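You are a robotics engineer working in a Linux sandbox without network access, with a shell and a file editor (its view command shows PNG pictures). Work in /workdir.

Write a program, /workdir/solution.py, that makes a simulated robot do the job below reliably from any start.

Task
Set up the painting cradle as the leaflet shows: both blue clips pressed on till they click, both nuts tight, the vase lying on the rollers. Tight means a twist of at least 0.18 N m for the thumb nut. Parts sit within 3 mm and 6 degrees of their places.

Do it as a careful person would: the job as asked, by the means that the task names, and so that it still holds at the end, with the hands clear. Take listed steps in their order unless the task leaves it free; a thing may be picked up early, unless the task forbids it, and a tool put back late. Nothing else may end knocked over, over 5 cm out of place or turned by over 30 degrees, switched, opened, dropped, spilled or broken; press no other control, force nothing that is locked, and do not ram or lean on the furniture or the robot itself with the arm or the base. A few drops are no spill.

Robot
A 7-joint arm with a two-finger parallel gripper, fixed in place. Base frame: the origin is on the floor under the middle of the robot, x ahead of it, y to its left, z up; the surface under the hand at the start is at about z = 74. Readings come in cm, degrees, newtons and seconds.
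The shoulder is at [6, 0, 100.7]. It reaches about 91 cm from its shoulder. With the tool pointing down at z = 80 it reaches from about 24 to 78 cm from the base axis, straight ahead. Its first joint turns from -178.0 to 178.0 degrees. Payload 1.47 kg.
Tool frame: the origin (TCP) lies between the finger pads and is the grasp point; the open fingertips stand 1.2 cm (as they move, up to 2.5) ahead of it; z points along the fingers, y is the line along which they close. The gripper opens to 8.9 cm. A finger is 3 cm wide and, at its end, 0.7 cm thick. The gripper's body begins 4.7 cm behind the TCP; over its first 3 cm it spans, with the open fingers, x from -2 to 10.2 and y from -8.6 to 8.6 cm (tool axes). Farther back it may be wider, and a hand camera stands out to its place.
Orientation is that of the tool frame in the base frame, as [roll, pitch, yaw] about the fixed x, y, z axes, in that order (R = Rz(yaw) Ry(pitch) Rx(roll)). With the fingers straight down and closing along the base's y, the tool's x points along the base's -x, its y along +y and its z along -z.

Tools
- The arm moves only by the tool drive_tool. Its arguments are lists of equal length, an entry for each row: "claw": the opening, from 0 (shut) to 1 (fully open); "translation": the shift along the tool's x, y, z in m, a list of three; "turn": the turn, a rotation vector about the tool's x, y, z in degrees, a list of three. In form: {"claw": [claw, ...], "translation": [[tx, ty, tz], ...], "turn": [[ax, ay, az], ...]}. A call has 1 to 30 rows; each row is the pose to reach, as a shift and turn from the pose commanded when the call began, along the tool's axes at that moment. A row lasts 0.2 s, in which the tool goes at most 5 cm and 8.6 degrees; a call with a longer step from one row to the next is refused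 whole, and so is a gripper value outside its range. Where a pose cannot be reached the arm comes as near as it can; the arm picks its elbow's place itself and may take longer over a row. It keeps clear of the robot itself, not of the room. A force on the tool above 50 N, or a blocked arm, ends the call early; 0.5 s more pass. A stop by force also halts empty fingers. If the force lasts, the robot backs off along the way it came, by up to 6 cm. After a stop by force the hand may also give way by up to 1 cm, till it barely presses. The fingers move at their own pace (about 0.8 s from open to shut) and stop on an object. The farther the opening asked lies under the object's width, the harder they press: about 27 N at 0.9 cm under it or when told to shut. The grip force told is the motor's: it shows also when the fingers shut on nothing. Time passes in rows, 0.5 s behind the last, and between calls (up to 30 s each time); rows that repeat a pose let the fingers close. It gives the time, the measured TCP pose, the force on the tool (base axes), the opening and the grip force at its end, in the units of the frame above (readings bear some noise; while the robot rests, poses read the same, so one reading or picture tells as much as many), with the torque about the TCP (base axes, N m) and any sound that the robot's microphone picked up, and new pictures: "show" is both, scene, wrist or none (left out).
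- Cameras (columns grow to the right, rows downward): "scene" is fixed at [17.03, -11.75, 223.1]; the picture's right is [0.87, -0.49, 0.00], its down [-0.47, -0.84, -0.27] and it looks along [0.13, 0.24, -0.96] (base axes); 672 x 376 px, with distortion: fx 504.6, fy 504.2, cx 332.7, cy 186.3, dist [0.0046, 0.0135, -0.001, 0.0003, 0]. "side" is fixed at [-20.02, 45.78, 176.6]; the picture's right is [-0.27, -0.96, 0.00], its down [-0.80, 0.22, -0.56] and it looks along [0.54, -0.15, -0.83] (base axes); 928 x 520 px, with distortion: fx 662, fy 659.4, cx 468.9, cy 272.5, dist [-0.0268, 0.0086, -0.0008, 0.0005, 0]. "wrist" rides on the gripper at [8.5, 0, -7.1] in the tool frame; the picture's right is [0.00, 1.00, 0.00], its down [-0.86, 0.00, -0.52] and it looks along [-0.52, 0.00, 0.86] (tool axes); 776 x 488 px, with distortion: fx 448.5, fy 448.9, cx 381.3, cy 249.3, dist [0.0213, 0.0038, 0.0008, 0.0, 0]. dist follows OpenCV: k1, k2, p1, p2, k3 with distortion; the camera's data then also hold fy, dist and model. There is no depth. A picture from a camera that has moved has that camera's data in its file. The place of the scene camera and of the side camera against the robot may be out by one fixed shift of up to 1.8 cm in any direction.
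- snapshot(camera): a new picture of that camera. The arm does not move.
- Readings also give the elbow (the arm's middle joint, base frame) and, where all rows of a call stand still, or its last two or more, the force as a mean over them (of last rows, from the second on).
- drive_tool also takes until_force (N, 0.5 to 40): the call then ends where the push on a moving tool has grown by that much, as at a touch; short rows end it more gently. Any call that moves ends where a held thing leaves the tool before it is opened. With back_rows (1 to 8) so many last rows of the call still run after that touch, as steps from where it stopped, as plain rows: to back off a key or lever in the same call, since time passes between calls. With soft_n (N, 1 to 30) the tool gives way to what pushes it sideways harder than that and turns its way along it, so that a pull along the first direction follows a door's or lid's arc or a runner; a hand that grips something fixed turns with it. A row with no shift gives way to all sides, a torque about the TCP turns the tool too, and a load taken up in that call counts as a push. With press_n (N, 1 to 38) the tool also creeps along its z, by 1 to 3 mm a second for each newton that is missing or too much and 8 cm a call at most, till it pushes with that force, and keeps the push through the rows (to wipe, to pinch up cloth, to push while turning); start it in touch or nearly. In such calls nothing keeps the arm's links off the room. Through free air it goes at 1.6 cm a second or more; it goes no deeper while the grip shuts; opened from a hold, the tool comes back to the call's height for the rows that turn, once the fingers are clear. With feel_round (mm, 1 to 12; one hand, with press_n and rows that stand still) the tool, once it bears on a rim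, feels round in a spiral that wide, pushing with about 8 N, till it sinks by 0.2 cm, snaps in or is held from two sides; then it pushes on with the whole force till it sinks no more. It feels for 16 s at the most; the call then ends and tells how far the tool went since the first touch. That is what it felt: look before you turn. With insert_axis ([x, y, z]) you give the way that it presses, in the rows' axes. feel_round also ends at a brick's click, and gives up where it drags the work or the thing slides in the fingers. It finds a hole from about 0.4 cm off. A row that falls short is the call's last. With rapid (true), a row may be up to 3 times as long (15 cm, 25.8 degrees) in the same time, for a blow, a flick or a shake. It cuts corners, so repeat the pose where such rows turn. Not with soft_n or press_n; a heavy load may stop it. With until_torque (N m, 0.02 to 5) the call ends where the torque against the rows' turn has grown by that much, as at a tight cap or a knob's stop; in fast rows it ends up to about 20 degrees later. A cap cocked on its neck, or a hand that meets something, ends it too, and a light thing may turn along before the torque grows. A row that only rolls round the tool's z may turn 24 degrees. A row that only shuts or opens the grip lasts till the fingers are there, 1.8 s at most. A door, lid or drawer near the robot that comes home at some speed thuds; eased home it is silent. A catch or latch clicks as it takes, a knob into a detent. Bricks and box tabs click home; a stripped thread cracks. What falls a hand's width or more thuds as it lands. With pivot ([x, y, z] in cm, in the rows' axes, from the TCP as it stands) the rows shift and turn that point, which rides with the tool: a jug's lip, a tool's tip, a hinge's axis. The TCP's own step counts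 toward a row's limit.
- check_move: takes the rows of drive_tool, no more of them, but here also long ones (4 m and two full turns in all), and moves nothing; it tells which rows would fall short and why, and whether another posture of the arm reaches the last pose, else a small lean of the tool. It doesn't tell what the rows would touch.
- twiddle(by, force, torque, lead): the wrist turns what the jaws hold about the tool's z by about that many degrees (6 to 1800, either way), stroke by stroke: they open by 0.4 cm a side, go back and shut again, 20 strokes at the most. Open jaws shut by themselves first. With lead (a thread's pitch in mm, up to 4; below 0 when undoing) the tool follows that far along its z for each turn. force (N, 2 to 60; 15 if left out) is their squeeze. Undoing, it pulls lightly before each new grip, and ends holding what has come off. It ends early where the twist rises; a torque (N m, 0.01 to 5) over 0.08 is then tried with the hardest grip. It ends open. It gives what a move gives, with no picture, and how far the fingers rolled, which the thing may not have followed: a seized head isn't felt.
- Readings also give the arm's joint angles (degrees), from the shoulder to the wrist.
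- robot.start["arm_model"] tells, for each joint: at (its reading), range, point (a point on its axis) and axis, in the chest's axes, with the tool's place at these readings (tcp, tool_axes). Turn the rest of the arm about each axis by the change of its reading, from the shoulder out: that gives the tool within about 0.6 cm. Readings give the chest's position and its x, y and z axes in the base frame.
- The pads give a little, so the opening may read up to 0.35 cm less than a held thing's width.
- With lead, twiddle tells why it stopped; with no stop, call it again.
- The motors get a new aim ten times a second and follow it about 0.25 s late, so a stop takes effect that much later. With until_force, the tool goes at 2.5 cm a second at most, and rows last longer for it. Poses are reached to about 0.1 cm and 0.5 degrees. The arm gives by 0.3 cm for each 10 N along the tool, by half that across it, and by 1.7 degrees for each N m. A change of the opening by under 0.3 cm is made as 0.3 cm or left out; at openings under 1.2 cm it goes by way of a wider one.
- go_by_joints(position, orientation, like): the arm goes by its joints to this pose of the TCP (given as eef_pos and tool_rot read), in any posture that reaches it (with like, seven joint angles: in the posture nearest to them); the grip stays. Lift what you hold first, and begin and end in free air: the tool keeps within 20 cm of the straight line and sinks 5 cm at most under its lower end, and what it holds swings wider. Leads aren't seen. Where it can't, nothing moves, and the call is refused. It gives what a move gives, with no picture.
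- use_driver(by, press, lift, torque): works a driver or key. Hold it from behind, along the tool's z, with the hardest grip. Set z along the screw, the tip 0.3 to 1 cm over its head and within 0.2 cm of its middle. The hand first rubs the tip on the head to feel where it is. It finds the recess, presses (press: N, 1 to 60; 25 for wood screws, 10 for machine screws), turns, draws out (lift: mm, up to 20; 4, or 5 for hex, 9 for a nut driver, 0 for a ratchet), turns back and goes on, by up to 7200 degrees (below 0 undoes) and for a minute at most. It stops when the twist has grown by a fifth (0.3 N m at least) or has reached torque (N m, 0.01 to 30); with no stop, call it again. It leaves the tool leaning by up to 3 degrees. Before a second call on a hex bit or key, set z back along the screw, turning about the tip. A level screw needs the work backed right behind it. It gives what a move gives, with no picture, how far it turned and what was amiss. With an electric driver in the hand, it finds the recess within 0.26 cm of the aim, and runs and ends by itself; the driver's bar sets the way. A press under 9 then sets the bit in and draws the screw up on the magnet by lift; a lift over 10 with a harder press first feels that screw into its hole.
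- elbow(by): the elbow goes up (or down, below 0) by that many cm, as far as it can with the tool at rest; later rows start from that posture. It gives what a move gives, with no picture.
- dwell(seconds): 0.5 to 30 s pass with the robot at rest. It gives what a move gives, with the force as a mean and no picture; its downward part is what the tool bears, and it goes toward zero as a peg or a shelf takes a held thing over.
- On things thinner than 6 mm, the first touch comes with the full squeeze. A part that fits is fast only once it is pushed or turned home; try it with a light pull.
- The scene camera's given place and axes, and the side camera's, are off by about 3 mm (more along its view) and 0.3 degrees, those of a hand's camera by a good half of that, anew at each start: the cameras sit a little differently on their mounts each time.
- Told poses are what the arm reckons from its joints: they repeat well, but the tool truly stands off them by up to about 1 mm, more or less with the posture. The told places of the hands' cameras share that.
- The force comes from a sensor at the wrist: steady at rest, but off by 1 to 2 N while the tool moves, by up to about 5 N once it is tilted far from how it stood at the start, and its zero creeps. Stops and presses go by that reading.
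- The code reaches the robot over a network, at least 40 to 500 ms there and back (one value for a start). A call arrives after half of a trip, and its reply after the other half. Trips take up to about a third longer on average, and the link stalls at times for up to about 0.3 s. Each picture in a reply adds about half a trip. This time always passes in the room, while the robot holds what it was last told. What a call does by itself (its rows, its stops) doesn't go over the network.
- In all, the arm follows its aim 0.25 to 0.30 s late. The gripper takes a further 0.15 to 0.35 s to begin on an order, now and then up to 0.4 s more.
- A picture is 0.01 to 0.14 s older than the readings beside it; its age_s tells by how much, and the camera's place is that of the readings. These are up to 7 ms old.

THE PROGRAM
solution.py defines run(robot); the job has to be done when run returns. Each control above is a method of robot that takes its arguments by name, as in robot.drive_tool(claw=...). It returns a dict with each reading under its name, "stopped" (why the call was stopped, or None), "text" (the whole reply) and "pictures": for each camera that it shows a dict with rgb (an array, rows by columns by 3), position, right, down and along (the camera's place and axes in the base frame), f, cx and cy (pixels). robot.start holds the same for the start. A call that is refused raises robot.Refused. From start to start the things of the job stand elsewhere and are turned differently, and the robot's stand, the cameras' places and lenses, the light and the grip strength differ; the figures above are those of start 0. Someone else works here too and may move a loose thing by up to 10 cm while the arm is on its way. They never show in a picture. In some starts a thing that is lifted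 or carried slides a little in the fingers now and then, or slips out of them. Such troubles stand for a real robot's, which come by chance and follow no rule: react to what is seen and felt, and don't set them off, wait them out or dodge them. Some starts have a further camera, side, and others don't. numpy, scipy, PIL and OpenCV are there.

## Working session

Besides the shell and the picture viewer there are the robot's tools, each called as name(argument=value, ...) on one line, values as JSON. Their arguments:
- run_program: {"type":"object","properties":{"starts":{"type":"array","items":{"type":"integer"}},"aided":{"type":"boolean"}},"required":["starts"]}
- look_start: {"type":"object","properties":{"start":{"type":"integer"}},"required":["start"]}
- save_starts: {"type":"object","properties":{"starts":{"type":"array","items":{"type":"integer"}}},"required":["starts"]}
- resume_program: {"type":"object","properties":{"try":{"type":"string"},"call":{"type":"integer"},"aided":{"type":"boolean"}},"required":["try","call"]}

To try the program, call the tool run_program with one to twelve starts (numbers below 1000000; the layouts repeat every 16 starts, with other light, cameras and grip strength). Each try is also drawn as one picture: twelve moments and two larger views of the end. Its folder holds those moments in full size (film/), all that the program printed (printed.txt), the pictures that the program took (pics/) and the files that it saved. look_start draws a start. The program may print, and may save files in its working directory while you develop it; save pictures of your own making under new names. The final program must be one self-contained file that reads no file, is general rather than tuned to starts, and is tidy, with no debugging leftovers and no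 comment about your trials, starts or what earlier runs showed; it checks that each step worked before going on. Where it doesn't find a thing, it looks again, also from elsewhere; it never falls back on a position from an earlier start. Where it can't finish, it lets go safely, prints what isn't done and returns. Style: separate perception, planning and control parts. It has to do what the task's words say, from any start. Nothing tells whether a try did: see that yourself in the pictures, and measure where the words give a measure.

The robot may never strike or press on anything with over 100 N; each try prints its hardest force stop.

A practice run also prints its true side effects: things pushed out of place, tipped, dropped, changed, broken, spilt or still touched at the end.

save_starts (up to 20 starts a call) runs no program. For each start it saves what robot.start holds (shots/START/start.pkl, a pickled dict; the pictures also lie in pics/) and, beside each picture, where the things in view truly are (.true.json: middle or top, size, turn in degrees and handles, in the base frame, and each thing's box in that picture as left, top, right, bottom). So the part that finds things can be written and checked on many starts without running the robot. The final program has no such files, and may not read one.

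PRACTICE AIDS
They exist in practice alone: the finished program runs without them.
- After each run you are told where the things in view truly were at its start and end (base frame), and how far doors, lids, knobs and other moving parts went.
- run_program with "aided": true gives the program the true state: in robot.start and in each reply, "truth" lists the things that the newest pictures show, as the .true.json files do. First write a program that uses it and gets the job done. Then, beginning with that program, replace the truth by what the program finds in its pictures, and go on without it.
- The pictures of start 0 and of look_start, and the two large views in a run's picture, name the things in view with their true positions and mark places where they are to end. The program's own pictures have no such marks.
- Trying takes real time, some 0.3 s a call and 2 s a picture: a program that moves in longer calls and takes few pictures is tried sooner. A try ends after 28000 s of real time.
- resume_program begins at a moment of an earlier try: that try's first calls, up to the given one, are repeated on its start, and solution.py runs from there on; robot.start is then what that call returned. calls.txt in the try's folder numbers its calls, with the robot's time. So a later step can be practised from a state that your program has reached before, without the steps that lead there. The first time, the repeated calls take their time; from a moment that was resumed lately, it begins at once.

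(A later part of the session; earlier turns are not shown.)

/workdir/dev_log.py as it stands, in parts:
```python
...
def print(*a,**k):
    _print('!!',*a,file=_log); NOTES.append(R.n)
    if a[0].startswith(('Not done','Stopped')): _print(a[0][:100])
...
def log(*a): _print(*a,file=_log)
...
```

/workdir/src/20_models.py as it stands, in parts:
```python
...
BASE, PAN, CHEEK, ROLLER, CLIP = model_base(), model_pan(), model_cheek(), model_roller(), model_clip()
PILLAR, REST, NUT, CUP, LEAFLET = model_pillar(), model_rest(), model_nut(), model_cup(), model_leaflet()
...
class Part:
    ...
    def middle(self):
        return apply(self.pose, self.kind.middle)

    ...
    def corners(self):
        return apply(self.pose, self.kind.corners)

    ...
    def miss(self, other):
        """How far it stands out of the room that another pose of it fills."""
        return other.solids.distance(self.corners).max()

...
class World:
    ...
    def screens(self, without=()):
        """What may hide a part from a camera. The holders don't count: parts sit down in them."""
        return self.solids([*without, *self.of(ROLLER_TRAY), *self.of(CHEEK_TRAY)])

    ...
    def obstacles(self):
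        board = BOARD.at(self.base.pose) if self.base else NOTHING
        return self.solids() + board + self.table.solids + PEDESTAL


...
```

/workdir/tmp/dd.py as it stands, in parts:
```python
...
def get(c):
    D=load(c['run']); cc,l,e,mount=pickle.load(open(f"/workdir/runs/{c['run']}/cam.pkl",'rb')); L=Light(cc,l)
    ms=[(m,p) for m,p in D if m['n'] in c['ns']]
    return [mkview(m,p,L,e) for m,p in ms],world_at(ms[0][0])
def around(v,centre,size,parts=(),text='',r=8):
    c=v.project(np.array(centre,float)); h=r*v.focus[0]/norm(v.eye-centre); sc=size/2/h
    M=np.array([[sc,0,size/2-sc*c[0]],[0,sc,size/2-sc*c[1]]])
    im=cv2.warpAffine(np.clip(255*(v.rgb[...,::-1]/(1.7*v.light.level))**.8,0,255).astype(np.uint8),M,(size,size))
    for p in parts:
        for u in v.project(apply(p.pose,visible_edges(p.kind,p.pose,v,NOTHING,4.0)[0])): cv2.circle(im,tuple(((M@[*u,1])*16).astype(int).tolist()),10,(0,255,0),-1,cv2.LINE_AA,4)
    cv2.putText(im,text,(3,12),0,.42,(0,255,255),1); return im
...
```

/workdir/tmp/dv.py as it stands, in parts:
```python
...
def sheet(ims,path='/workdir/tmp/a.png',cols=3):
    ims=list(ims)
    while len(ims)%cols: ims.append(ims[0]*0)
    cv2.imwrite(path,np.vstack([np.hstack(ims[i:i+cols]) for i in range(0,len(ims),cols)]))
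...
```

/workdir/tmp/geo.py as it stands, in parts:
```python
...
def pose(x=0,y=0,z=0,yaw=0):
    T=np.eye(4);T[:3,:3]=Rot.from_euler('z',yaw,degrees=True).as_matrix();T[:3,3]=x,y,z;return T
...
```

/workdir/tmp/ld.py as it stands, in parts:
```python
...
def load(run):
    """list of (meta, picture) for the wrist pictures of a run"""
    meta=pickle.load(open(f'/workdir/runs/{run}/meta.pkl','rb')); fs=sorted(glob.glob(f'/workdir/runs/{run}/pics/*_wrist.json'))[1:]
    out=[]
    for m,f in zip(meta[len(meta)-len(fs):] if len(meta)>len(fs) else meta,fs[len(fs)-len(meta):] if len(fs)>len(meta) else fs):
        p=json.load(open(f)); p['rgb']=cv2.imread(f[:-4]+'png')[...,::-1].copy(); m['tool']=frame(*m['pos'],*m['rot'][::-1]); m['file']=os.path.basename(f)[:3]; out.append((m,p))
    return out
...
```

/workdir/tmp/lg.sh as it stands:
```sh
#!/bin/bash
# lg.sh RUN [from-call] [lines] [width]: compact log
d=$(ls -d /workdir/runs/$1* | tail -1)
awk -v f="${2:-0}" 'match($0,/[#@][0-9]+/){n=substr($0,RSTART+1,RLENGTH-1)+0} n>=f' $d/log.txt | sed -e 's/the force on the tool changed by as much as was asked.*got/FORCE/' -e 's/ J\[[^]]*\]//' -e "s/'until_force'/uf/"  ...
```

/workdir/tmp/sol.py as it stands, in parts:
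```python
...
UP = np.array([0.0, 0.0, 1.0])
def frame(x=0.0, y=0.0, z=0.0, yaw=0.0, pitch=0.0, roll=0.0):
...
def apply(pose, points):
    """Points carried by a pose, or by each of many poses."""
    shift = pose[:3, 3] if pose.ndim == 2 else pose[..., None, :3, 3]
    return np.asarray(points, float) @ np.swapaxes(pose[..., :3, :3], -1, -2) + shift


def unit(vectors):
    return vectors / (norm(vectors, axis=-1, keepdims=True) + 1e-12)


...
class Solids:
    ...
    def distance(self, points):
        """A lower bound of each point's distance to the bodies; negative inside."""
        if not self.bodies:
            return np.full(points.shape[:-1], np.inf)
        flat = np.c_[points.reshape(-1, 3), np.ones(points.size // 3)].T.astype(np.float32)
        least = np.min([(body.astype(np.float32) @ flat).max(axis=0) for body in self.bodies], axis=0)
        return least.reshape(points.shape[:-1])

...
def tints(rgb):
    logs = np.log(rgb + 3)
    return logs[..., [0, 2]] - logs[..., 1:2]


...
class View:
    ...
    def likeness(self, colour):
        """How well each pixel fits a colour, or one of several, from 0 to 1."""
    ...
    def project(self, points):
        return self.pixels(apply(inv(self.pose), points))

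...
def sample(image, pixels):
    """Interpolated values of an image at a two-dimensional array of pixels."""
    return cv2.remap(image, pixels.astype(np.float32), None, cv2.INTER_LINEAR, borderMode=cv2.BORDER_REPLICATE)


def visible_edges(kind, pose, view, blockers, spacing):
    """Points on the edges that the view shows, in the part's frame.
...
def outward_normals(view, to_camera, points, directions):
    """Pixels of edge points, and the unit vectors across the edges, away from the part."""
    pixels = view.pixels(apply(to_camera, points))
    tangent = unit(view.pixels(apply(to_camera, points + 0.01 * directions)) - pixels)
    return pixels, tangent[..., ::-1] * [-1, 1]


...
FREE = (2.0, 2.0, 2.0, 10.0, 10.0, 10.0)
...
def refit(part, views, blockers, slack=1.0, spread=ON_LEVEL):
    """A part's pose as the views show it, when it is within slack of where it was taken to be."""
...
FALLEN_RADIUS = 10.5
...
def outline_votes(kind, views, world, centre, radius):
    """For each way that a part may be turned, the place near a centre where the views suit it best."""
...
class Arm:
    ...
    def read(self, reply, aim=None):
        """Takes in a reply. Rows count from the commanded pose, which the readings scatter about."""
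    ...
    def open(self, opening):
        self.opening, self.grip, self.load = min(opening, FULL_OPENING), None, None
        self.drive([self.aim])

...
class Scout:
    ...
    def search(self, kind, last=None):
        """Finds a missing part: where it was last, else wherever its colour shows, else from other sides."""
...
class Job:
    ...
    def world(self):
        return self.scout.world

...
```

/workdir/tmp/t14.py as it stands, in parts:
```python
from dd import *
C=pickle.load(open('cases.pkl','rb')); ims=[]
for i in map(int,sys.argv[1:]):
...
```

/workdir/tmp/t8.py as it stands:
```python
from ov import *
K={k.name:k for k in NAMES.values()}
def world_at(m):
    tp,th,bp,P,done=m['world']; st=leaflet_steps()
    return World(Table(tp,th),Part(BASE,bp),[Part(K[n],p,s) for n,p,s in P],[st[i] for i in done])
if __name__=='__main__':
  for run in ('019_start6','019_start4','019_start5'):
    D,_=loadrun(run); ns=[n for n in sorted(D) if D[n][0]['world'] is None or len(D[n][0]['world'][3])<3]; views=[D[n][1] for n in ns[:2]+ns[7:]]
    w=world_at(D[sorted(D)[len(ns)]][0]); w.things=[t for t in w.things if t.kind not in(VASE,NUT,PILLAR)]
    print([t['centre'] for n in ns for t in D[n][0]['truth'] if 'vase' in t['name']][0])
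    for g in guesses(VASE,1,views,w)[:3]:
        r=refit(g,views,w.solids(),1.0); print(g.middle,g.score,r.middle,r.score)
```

```bash
cd /workdir; grep -E "^> (look_for|search|set_down|take)|find rest|NEWPLACE rest|review" runs/021_start2/log.txt | tail -32 | cut -c1-100 | paste -sd'|' | sed 's/  */ /g'; echo; grep -E "^> (look_for|search|set_down|take)|find rest|NEWPLACE rest|review" runs/021_start3/log.txt | tail -9 | cut -c1-100 | paste -sd'|' | sed 's/  */ /g'; cd tmp; python - <<'EOF'
from dd import *
for run in ('021_start2','021_start3'):
    D=load(run); print([(m['n'],[ (t['centre'],t['tilt']) for t in m['truth'] if t['name']=='rest pillar' and t['tilt']>5]) for m,p in D if m['n']>(320 if run[-1]=='2' else 282)][:8])
EOF
```

```text
> take @41 drip pan cost1.9 lean0/0 open8.0/6.8|> take @69 slotted cheek cost1.5 lean20/20 open3.8/2.6|> take @95 slotted cheek cost2.0 lean25/25 open3.8/2.6|> take @122 rubber roller cost0.9 lean0/0 open5.4/4.2|> take @148 rubber roller cost0.3 lean2/0 open5.4/4.2|> take @174 rubber roller cost2.0 lean0/0 open5.4/4.2|> take @200 rubber roller cost2.6 lean2/0 open4.2/4.2|> take @226 keeper clip cost3.4 lean30/30 open4.6/3.4|> take @243 keeper clip cost2.6 lean45/45 open4.6/3.4|> set_down @251 keeper clip cost2.6 lean45/45 open4.6/3.4|> take @255 keeper clip cost1.8 lean10/10 open4.6/3.4|> take @271 rest pillar cost0.3 lean0/0 open4.8/3.6|> take @300 rest pillar cost0.4 lean0/0 open4.8/3.6|> set_down @320 rest pillar cost0.4 lean0/0 open4.8/3.6|> take @324 rest pillar cost0.4 lean0/0 open4.8/3.6| @326 NEWPLACE rest pillar [35.8, -12.5, 75.1] yaw-113.0 tilt90|> search @328 rest pillar rest pillar|> look_for @328 rest pillar [ 35.5 -12.5 76.9] rest pillar| @339 review 0s ['rest pillar']| @339 find rest pillar [([47.9, -30.0, 76.9],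 0.56)]|> take @339 rest pillar cost0.4 lean0/0 open4.8/3.6|> search @344 rest pillar rest pillar|> look_for @344 rest pillar [ 47.9 -30. 76.9] rest pillar| @355 review 0s ['rest pillar']| @355 find rest pillar [([72.0, -33.0, 76.9], 0.6)]|> take @355 rest pillar cost1.3 lean20/20 open4.8/3.6|> search @359 rest pillar rest pillar|> look_for @359 rest pillar [ 72. -33. 76.9] rest pillar| @370 review 0s ['rest pillar']| @370 find rest pillar []|> look_for @370 rest pillar [ 83.4 -38.5 75.5]| @374 review 0s ['rest pillar']

 @232 review 1s ['keeper clip']|> take @232 keeper clip cost1.6 lean0/0 open4.6/3.4|> take @248 keeper clip cost1.7 lean0/0 open4.6/3.4|> take @266 rest pillar cost0.2 lean0/0 open4.8/3.6|> search @284 rest pillar rest pillar|> look_for @284 rest pillar [43.4 39.5 88.5] rest pillar| @286 NEWPLACE rest pillar [49.0, 23.1, 75.1] yaw-117.0 tilt90| @294 review 0s ['rest pillar']|> take @294 rest pillar cost0.2 lean0/0 open4.8/3.6
[(326, [([35.8, -12.5, 75.1], 90)]), (330, [([35.8, -12.5, 75.1], 90)]), (332, [([35.8, -12.5, 75.1], 90)]), (334, [([35.8, -12.5, 75.1], 90)]), (336, [([35.8, -12.5, 75.1], 90)]), (339, [([35.8, -12.5, 75.1], 90)]), (342, [([35.8, -12.5, 75.1], 90)]), (347, [([35.8, -12.5, 75.1], 90)])]
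[(286, [([49.0, 23.1, 75.1], 90)]), (288, [([49.0, 23.1, 75.1], 90)]), (290, [([49.0, 23.1, 75.1], 90)]), (292, [([49.0, 23.1, 75.1], 90)]), (294, [([49.0, 23.1, 75.1], 90)]), (297, [([49.0, 23.1, 75.1], 90)]), (300, [([49.0, 23.1, 75.1], 90)]), (302, [([49.0, 23.1, 75.1], 90)])]
```

```bash
cd /workdir; grep -h "inspect rubber" runs/021*/log.txt | grep -v "^>" | awk '{$2="";$3="";$4="";print}' | sed -e 's/  */ /g' | cut -c1-110; cd tmp; cat > t15.py <<'EOF'
from dd import *
def views(run,ns):
    return get(dict(run=run,ns=ns))
if __name__=='__main__':
    ims=[]
    V,w=views('021_start2',[330,332,334,336,339]); ims+=[around(v,[35.8,-12.5,75.1],240,[],'',r=6) for v in V]
    V,w=views('021_start3',[286,288,290,292,294]); ims+=[around(v,[49,23.1,75.1],240,[],'',r=6) for v in V]
    ims+=[around(v,[46.05,45.35,77.1],240,[],'',r=6) for v in V]
    sheet(ims,cols=5)
EOF
python t15.py
```

```text
@146 s0.93 n621 d[ -0.12 0.21 -0.08 -14.1 13.52 0.31] err[-0.08 0.03 0.04] 0.5 tilt4
@172 s0.93 n617 d[-0.17 0.28 -0.06 -1.82 1.78 0.07] err[-0.14 0.09 0.05] 0.2 tilt5
@198 s0.95 n621 d[ 0.03 0.08 -0.07 4.64 -4.73 0.23] err[-0.15 0.01 0.04] 0.3 tilt9
@224 s0.91 n623 d[-0.2 0.09 -0.04 1.65 -1.62 0.17] err[-0.14 0.02 0.07] 0.3 tilt7
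@167 s0.90 n625 d[-0.04 0.13 -0.09 0.89 -1. -0.01] err[ 0.01 0.06 -0.03] -0.0 tilt9
@194 s0.90 n621 d[ 0. -0.14 -0. -9.51 9.55 -0.11] err[-0.01 0.12 0.06] -0.1 tilt8
@148 s0.91 n606 d[ 0.03 0.27 -0.04 -0.09 -22.11 -0.02] err[ 0.09 -0.08 0. ] -0.3 tilt9
@174 s0.91 n608 d[ 0.05 0.19 -0.02 -0.02 1.46 -0.43] err[ 0.01 -0.04 0.02] -0.7 tilt11
@200 s0.90 n609 d[-0.08 0.33 0.04 0.07 14.45 0.01] err[ 0.1 -0.02 0.09] -0.3 tilt9
@226 s0.91 n617 d[ -0.01 0.01 0.04 -0.2 -19.29 0.07] err[ 0.08 -0.03 0.08] -0.3 tilt11
@161 s0.92 n610 d[-0.31 0.25 -0.02 -1.02 0.77 -0.03] err[-0.09 -0.02 -0.01] -0.0 tilt2
@188 s0.89 n618 d[ -0.1 0.13 -0.02 -10.57 11.09 -0.22] err[-0.08 -0.03 -0.01] -0.2 tilt9
@214 s0.89 n616 d[ -0.09 0.21 -0.06 15.65 -17.66 0.2 ] err[-0.08 -0.06 -0.05] 0.1 tilt9
```

View /workdir/tmp/a.png

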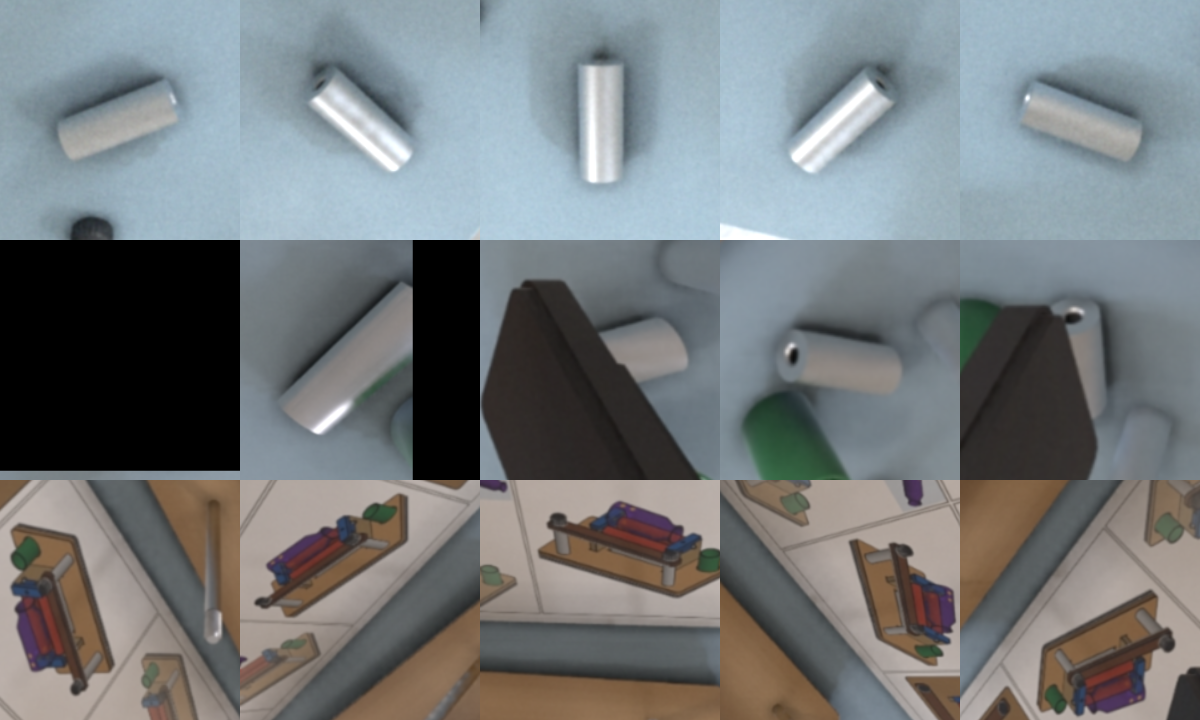

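```bash
cd /workdir; python - <<'EOF'
import re,glob,numpy as np,collections
A=collections.defaultdict(list)
for f in sorted(glob.glob('runs/021*/log.txt')+glob.glob('runs/019*/log.txt')+glob.glob('runs/018*/log.txt')):
    last=''
    for l in open(f):
        if l.startswith('> put'): last=l
        m=re.search(r'INHAND (.*) off\[(.*)\] tilt(\d+)',l)
        if m and last: A[m[1]].append(np.array(m[2].split(),float)); last=''
np.set_printoptions(precision=2,suppress=True,linewidth=200)
for k,v in A.items():
    v=np.array(v); ok=v[np.abs(v[:,2])<.2]; print(k,len(v),len(ok),ok.mean(0),ok.std(0),np.abs(ok).max(0))
print(np.array(A['rubber roller'])[:,0])
EOF
tmp/lg.sh 021_start3 135 30 150 | grep -v "#"; cd tmp; export OMP_NUM_THREADS=1; cat > t16.py <<'EOF'
from t15 import *
V,w=views('021_start2',[330,332,334,336,339]); c=np.array([35.5,-12.5,75.5]); T=np.array([35.8,-12.5,75.1])
print([(p.kind.name,p.middle.round()) for p in w.things if norm(p.middle-c)<15])
votes=sorted(outline_votes(PILLAR,V,w,c,10.5),key=lambda p:-p.score)
for p in votes[:4]:
    q=refit(refit(p,V,w.screens(),.7,FREE),V,w.screens(),.3,FREE); print(round(p.score,2),p.middle-T,round(q.score,2),q.shown,q.middle-T)
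ims=[cv2.cvtColor(cv2.warpAffine((v.likeness('steel')*255).astype(np.uint8),np.float32([[1,0,120-v.project(T)[0]],[0,1,120-v.project(T)[1]]]),(240,240)),cv2.COLOR_GRAY2BGR) for v in V]
sheet(ims,cols=5); print(V[0].light)
for v in V: u=v.project(T).astype(int); print(tints(v.rgb[u[1],u[0]])-v.light.cast, v.rgb[u[1],u[0]], tints(v.rgb[u[1]+60,u[0]+60])-v.light.cast)
EOF
python t16.py
```

```text
drip pan 17 17 [0.05 0.02 0.06] [0.11 0.06 0.03] [0.24 0.11 0.13]
slotted cheek 22 17 [-0.03  0.    0.08] [0.1  0.06 0.05] [0.21 0.14 0.15]
rubber roller 25 25 [-0.02  0.02  0.05] [0.09 0.06 0.05] [0.18 0.14 0.16]
keeper clip 19 19 [-0.01 -0.    0.05] [0.07 0.05 0.05] [0.16 0.11 0.16]
rest pillar 17 15 [-0.04  0.02  0.06] [0.05 0.05 0.03] [0.13 0.09 0.12]
hand rest 6 5 [-0.05  0.    0.07] [0.06 0.03 0.05] [0.16 0.05 0.16]
thumb nut 16 15 [0.05 0.01 0.07] [0.17 0.04 0.04] [0.47 0.08 0.16]
brush cup 6 6 [-0.07  0.01  0.1 ] [0.06 0.05 0.05] [0.15 0.07 0.19]
vase 6 4 [0.04 0.03 0.04] [0.16 0.04 0.07] [0.3  0.09 0.14]
[-0.09 -0.1  -0.05 -0.09  0.05  0.08 -0.02 -0.08 -0.06 -0.05  0.11  0.01 -0.13 -0.16  0.02 -0.18  0.02  0.04  0.15  0.1   0.17  0.05  0.02 -0.11 -0.08]
> inspect @135  
    @135 inspect cradle base s0.89 n1940 d[-0.01 -0.04 -0.   -0.   -0.   -0.06] err[-0.07 -0.05  0.06] 0.1 tilt0
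    @135 inspect slotted cheek s0.83 n924 d[-0.06  0.06 -0.15  0.81  0.49 -0.45] err[-0.06 -0.02 -0.14] 0.6 tilt0
> take @135 rubber roller cost1.3 lean0/0 open5.4/4.2
    @137 sight rubber roller s0.89 n209 d[-0.17  0.07 -0.    0.    0.    0.02] err[-0.19 -0.01  0.01] -0.3 tilt0
    @140 sight rubber roller s0.80 n248 d[ 0.01 -0.06 -0.   -0.   -0.   -0.03] err[-0.17 -0.08  0.01] -0.3 tilt0
    @142 take rubber roller s0.90 n175 d[ 0.11 -0.11 -0.   -0.   -0.   -0.  ] err[ 0.   -0.16  0.01] -0.2 tilt0
> put @143 rubber roller cost1.3 lean0/0 open5.4/4.2
    @145 INHAND rubber roller off[ 0.02  0.13 -0.05] tilt0 
    @145 aim_at_place cradle base s0.98 n293 d[-0.18  0.09 -0.   -0.   -0.    0.04] err[-0.25  0.04  0.06] 0.1 tilt0
    @147 insert SHORT [-0.04  0.04 -0.02] True
    @150 _check rubber roller s0.89 n208 d[-0.15  0.13 -0.    0.    0.   -0.13] err[-0.1  -0.03  0.01] -0.0 tilt2
> inspect @161  
    @161 inspect cradle base s0.84 n1803 d[ 0.18 -0.1  -0.   -0.   -0.   -0.11] err[-0.07 -0.07  0.06] -0.0 tilt0
[('thumb nut', array([44., -8., 75.]))]
0.8 [ 0.098 -0.002  0.548] 0.5 365 [ 0.01  -0.044  0.026]
0.78 [ 0.098 -0.002  0.548] 0.5 365 [ 0.009 -0.047  0.024]
0.76 [ 0.098 -0.002  0.948] 0.3 364 [-0.119  0.056  0.86 ]
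0.74 [ 0.098 -0.002  0.948] 0.32 350 [-0.116  0.047  0.773]
Light(cast=array([-0.01 , -0.019]), level=93.34181213378906)
[-0.001 -0.   ] [91.717 92.76  90.944] [-0.165  0.107]
[-0.029  0.036] [116.123 120.907 123.13 ] [-0.148  0.123]
[0.001 0.025] [114.211 115.314 116.082] [-0.161  0.12 ]
[-0.007  0.03 ] [163.313 166.104 168.036] [-0.134  0.088]
[ 0.004 -0.002] [102.003 102.646 100.526] [-0.143  0.097]
```

```bash
cd /workdir/tmp; export OMP_NUM_THREADS=1; cat > t17.py <<'EOF'
from dd import *
import re,collections
rows=[]
for d in sorted(glob.glob('/workdir/runs/021*')+glob.glob('/workdir/runs/019*[1-3]')+glob.glob('/workdir/runs/018*0')):
    meta={m['n']:m for m in pickle.load(open(d+'/meta.pkl','rb'))}; b0=next(m['world'][2] for m in meta.values() if m['held'])
    L=open(d+'/log.txt').read()
    for m in re.finditer(r'@(\d+) INHAND (.*) off\[(.*)\] tilt.*\n(?:.*\n){0,2}?.*@\1 (?:aim_at_place|put) cradle base s(\S+).* err\[(.*)\]',L):
        M=meta[int(m[1])]; off=np.array(m[3].split(),float); err=np.array(m[5].split(),float); T=frame(*M['pos'],*M['rot'][::-1])
        tb=[t for t in M['truth'] if t['name']=='cradle base']
        if np.abs(off).max()>.26 or float(m[4])<.3 or not tb: continue
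        e0=Part(BASE,b0).middle-tb[0]['centre']; x=unit(T[:3,0]*[1,1,0]); y=np.cross(UP,x); o=T[:3,:3]@off
        rows.append((os.path.basename(d),m[2],[(o+err)@x,(o+err)@y,(o+e0)@x,(o+e0)@y,(o+(err+e0)/2)@x,(o+(err+e0)/2)@y]))
for key in (0,1):
    G=collections.defaultdict(list)
    for r in rows: G[r[key]].append(r[2])
    for k,v in G.items(): v=np.array(v); print(k,len(v),'mean',v.mean(0).round(2),'rms',np.sqrt((v**2).mean(0)).round(2))
v=np.array([r[2] for r in rows]); print(np.sqrt((v**2).mean(0)).round(3),np.abs(v).max(0))
EOF
python t17.py
```

```text
018_start0 13 mean [-0.08 -0.01 -0.13 -0.02 -0.11 -0.02] rms [0.11 0.07 0.15 0.06 0.13 0.06]
019_start1 13 mean [0.11 0.07 0.08 0.07 0.09 0.07] rms [0.12 0.09 0.1  0.1  0.11 0.1 ]
019_start2 2 mean [ 0.13 -0.08  0.13 -0.07  0.13 -0.08] rms [0.13 0.09 0.13 0.08 0.13 0.08]
019_start3 12 mean [ 0.02  0.04 -0.04 -0.01 -0.01  0.01] rms [0.21 0.08 0.08 0.04 0.12 0.05]
021_start0 15 mean [-0.1   0.01 -0.15 -0.01 -0.13 -0.  ] rms [0.12 0.05 0.17 0.06 0.15 0.05]
021_start1 14 mean [0.09 0.04 0.05 0.06 0.07 0.05] rms [0.11 0.08 0.07 0.09 0.09 0.08]
021_start2 9 mean [ 0.07 -0.06  0.   -0.05  0.04 -0.06] rms [0.14 0.08 0.07 0.06 0.09 0.07]
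021_start3 8 mean [ 0.01  0.03 -0.06 -0.   -0.02  0.01] rms [0.16 0.05 0.09 0.03 0.11 0.04]
drip pan 8 mean [0.04 0.02 0.01 0.02 0.03 0.02] rms [0.11 0.09 0.14 0.09 0.12 0.09]
slotted cheek 13 mean [-0.    0.02 -0.02  0.   -0.01  0.01] rms [0.12 0.06 0.12 0.05 0.12 0.05]
rubber roller 18 mean [ 0.07  0.   -0.06 -0.01  0.01 -0.  ] rms [0.2  0.08 0.12 0.07 0.13 0.07]
keeper clip 14 mean [ 0.04  0.02 -0.01  0.01  0.01  0.02] rms [0.11 0.05 0.1  0.05 0.1  0.05]
rest pillar 12 mean [-0.07  0.   -0.06 -0.02 -0.07 -0.01] rms [0.14 0.07 0.11 0.06 0.12 0.06]
hand rest 4 mean [ 0.06  0.03 -0.09  0.04 -0.02  0.03] rms [0.14 0.08 0.14 0.08 0.12 0.07]
thumb nut 12 mean [-0.02  0.01 -0.01  0.01 -0.01  0.01] rms [0.14 0.1  0.1  0.09 0.11 0.09]
brush cup 5 mean [-0.01  0.07 -0.07  0.06 -0.04  0.06] rms [0.08 0.08 0.12 0.08 0.1  0.08]
[0.142 0.074 0.117 0.07  0.119 0.069] [0.532 0.179 0.262 0.188 0.234 0.178]
```

```bash
cd /workdir/tmp; export OMP_NUM_THREADS=1; cat > t18.py <<'EOF'
from t15 import *
D=load('021_start1'); ns=[m['n'] for m,p in D]
def grp(last): i=ns.index(last); return ns[i-4:i+1]
ims=[]
for last,c,r in ((386,[52.8,14.2,74.9],2.5),(561,[41.5,14,74.9],2.5),(451,[44.8,20.8,83.9],2.5),(308,[22.5,24.9,74.6],3)):
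    V,w=views('021_start1',grp(last))
    if r==3: c=np.array(c)+11*frame(yaw=[t['yaw'] for m,p in D if m['n']==308 for t in m['truth'] if t['name']=='hand rest'][0])[:3,0]
    ims+=[around(v,c,200,[],'',r=r) for v in V]
C=pickle.load(open('cases.pkl','rb')); V,w=get(C[11]); p=Part(REST,pickle.load(open('found/11.pkl','rb'))[1]); ims+=[around(v,apply(p.pose,[11,0,.6]),200,[],'',r=3) for v in V]
sheet(ims,cols=5)
EOF
python t18.py
```

```text
(no output)
```

View /workdir/tmp/a.png

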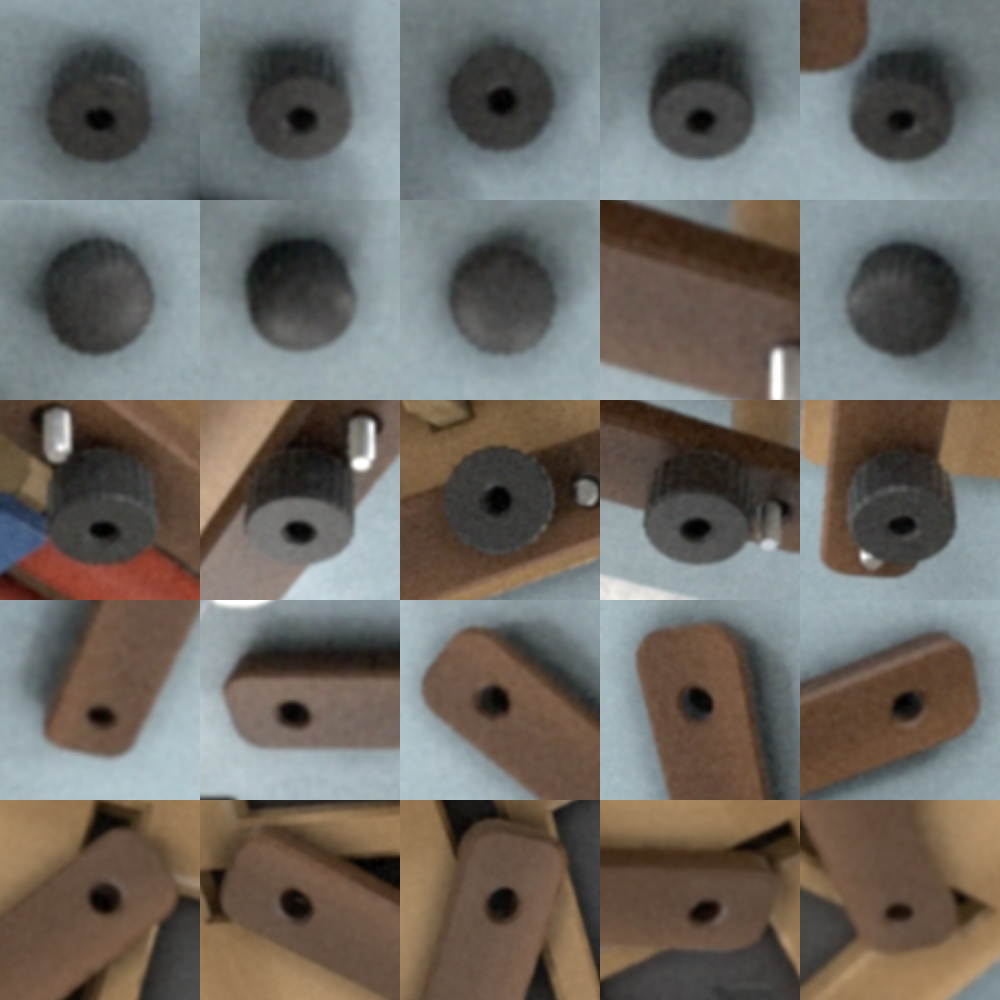

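```bash
cd /workdir/tmp; export OMP_NUM_THREADS=1 OPENBLAS_NUM_THREADS=1; cat > t19.py <<'EOF'
from t15 import *
C=pickle.load(open('cases.pkl','rb')); cv2.setNumThreads(1)
def extra(run,last,kind,spot,centre):
    ns=[m['n'] for m in pickle.load(open(f'/workdir/runs/{run}/meta.pkl','rb'))]; i=ns.index(last)
    return dict(run=run,ns=ns[i-4:i+1],kind=kind,spot=np.array(spot),t=dict(centre=centre,tilt=-1))
C=C[:38]+[extra('021_start2',339,'rest pillar',[35.5,-12.5,75.5],[35.8,-12.5,75.1]),extra('021_start3',294,'rest pillar',[43.4,39.5,75.5],[49,23.1,75.1]),
 extra('021_start2',355,'rest pillar',[47.9,-30,75.5],[0,0,0]),extra('021_start2',374,'rest pillar',[83.4,-38.5,75.5],[0,0,0]),
 extra('021_start1',386,'thumb nut',[52.6,15.4,75.5],[52.8,14.2,74.9]),extra('021_start1',451,'thumb nut',[45.8,19,75.5],[44.8,20.8,83.9]),extra('021_start1',561,'thumb nut',[45.8,19,75.5],[41.5,14,74.9])]
def contrast(part,views,blockers):
    a=[]
    for view in views:
        points,directions,outer=visible_edges(part.kind,part.pose,view,blockers,4.0)
        if outer.sum()<5: continue
        pixels,normals=outward_normals(view,inv(view.pose)@part.pose,points[outer],directions[outer])
        l=sample(view.likeness(part.kind.colour),pixels[:,None]+np.array([-8,-5,5,8])[:,None]*normals[:,None]); a.append([l[:,:2].mean(),l[:,2:].mean()])
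    return np.mean(a,axis=0).tolist()+[len(a)] if a else [0,0,0]
def one(i):
    c=C[i]; views,world=get(c); kind=K[c['kind']]; centre=c['spot']
    votes = sorted(outline_votes(kind, views, world, centre, FALLEN_RADIUS), key=lambda part: -part.score)
    tries=[]
    for part in votes[:300]:
        if len(tries) < 14 and all(part.miss(other) > 0.8 or part.pose[2, :3] @ other.pose[2, :3] < 0 for other in tries): tries.append(part)
    blockers, ground = world.screens(), world.obstacles()
    fits = [refit(refit(part, views, blockers, 0.7, FREE), views, blockers, 0.3, FREE) for part in tries]
    good = [part for part in fits if ground.distance(apply(part.pose, kind.skin)).min() < 0.5 and blockers.distance(part.middle) > 0 and part.corners[:, 2].min() > world.table.z - 0.5]
    tc=c['t']['centre'] if c['t'] else [0,0,0]
    return [(i,kind.name,norm(p.middle-tc),p.score,p.shown,*contrast(p,views,blockers)) for p in good]
if __name__=='__main__':
    pickle.dump(C,open('cases.pkl','wb'))
    from multiprocessing import Pool
    R=sum(Pool(2).map(one,[i for i,c in enumerate(C) if c['kind'] in('rest pillar','thumb nut','brush cup','keeper clip','drip pan','vase') or i in (10,25,28)],1),[]); pickle.dump(R,open('feat.pkl','wb'))
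    for i,g in itertools.groupby(R,lambda r:r[0]):
        g=list(g); f=lambda r:r and f'{r[3]:.2f} {r[5]:.2f}/{r[6]:.2f} v{r[7]}'
        print(i,g[0][1].split()[-1],f(max([r for r in g if r[2]<.45],key=lambda r:r[3],default=None)),'F',f(max([r for r in g if r[2]>2.5],key=lambda r:r[3],default=None)),end=' | ')
EOF
timeout 570 python t19.py
```

```text
1 cup 0.82 0.85/0.19 v5 F None | 2 pan 0.87 0.94/0.04 v5 F None | 3 clip 0.94 0.94/0.06 v5 F None | 5 pillar 0.73 0.72/0.01 v5 F None | 6 nut 0.96 0.96/0.04 v5 F None | 7 cup 0.72 0.87/0.21 v5 F None | 9 pan 0.89 0.95/0.01 v5 F None | 10 cheek 0.74 0.99/0.13 v5 F None | 13 clip 0.84 0.93/0.22 v5 F None | 14 pillar 0.84 0.89/0.00 v5 F 0.44 1.00/0.65 v5 | 15 nut 0.64 0.97/0.05 v5 F 0.60 0.97/0.08 v5 | 16 cup 0.65 0.65/0.17 v5 F None | 19 clip 0.86 0.93/0.15 v5 F None | 20 pillar None F 0.21 0.27/0.05 v5 | 21 nut 0.98 0.96/0.15 v5 F None | 22 cup 0.77 0.75/0.15 v5 F None | 24 pan 0.85 0.98/0.04 v5 F None | 25 cheek 0.82 0.99/0.22 v5 F None | 27 vase 0.69 0.93/0.00 v5 F 0.68 0.95/0.00 v5 | 28 cheek 0.81 0.98/0.44 v5 F None | 29 clip 0.93 0.99/0.10 v5 F None | 30 pillar 0.71 0.73/0.01 v5 F None | 31 nut 0.91 0.93/0.21 v5 F None | 32 cup 0.87 0.86/0.19 v5 F None | 34 pan None F None | 37 vase 0.71 0.96/0.08 v5 F 0.73 0.96/0.08 v5 | 38 pillar 0.50 0.62/0.00 v5 F None | 39 pillar None F 0.59 0.98/0.35 v5 | 40 pillar None F 0.39 0.97/0.80 v5 | 41 pillar None F 0.45 0.96/0.85 v5 | 42 nut 0.92 0.96/0.10 v5 F None | 43 nut 0.79 0.81/0.05 v5 F 0.59 0.87/0.10 v4 | 44 nut 0.95 0.87/0.05 v4 F 0.56 0.85/0.13 v4 | 
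```

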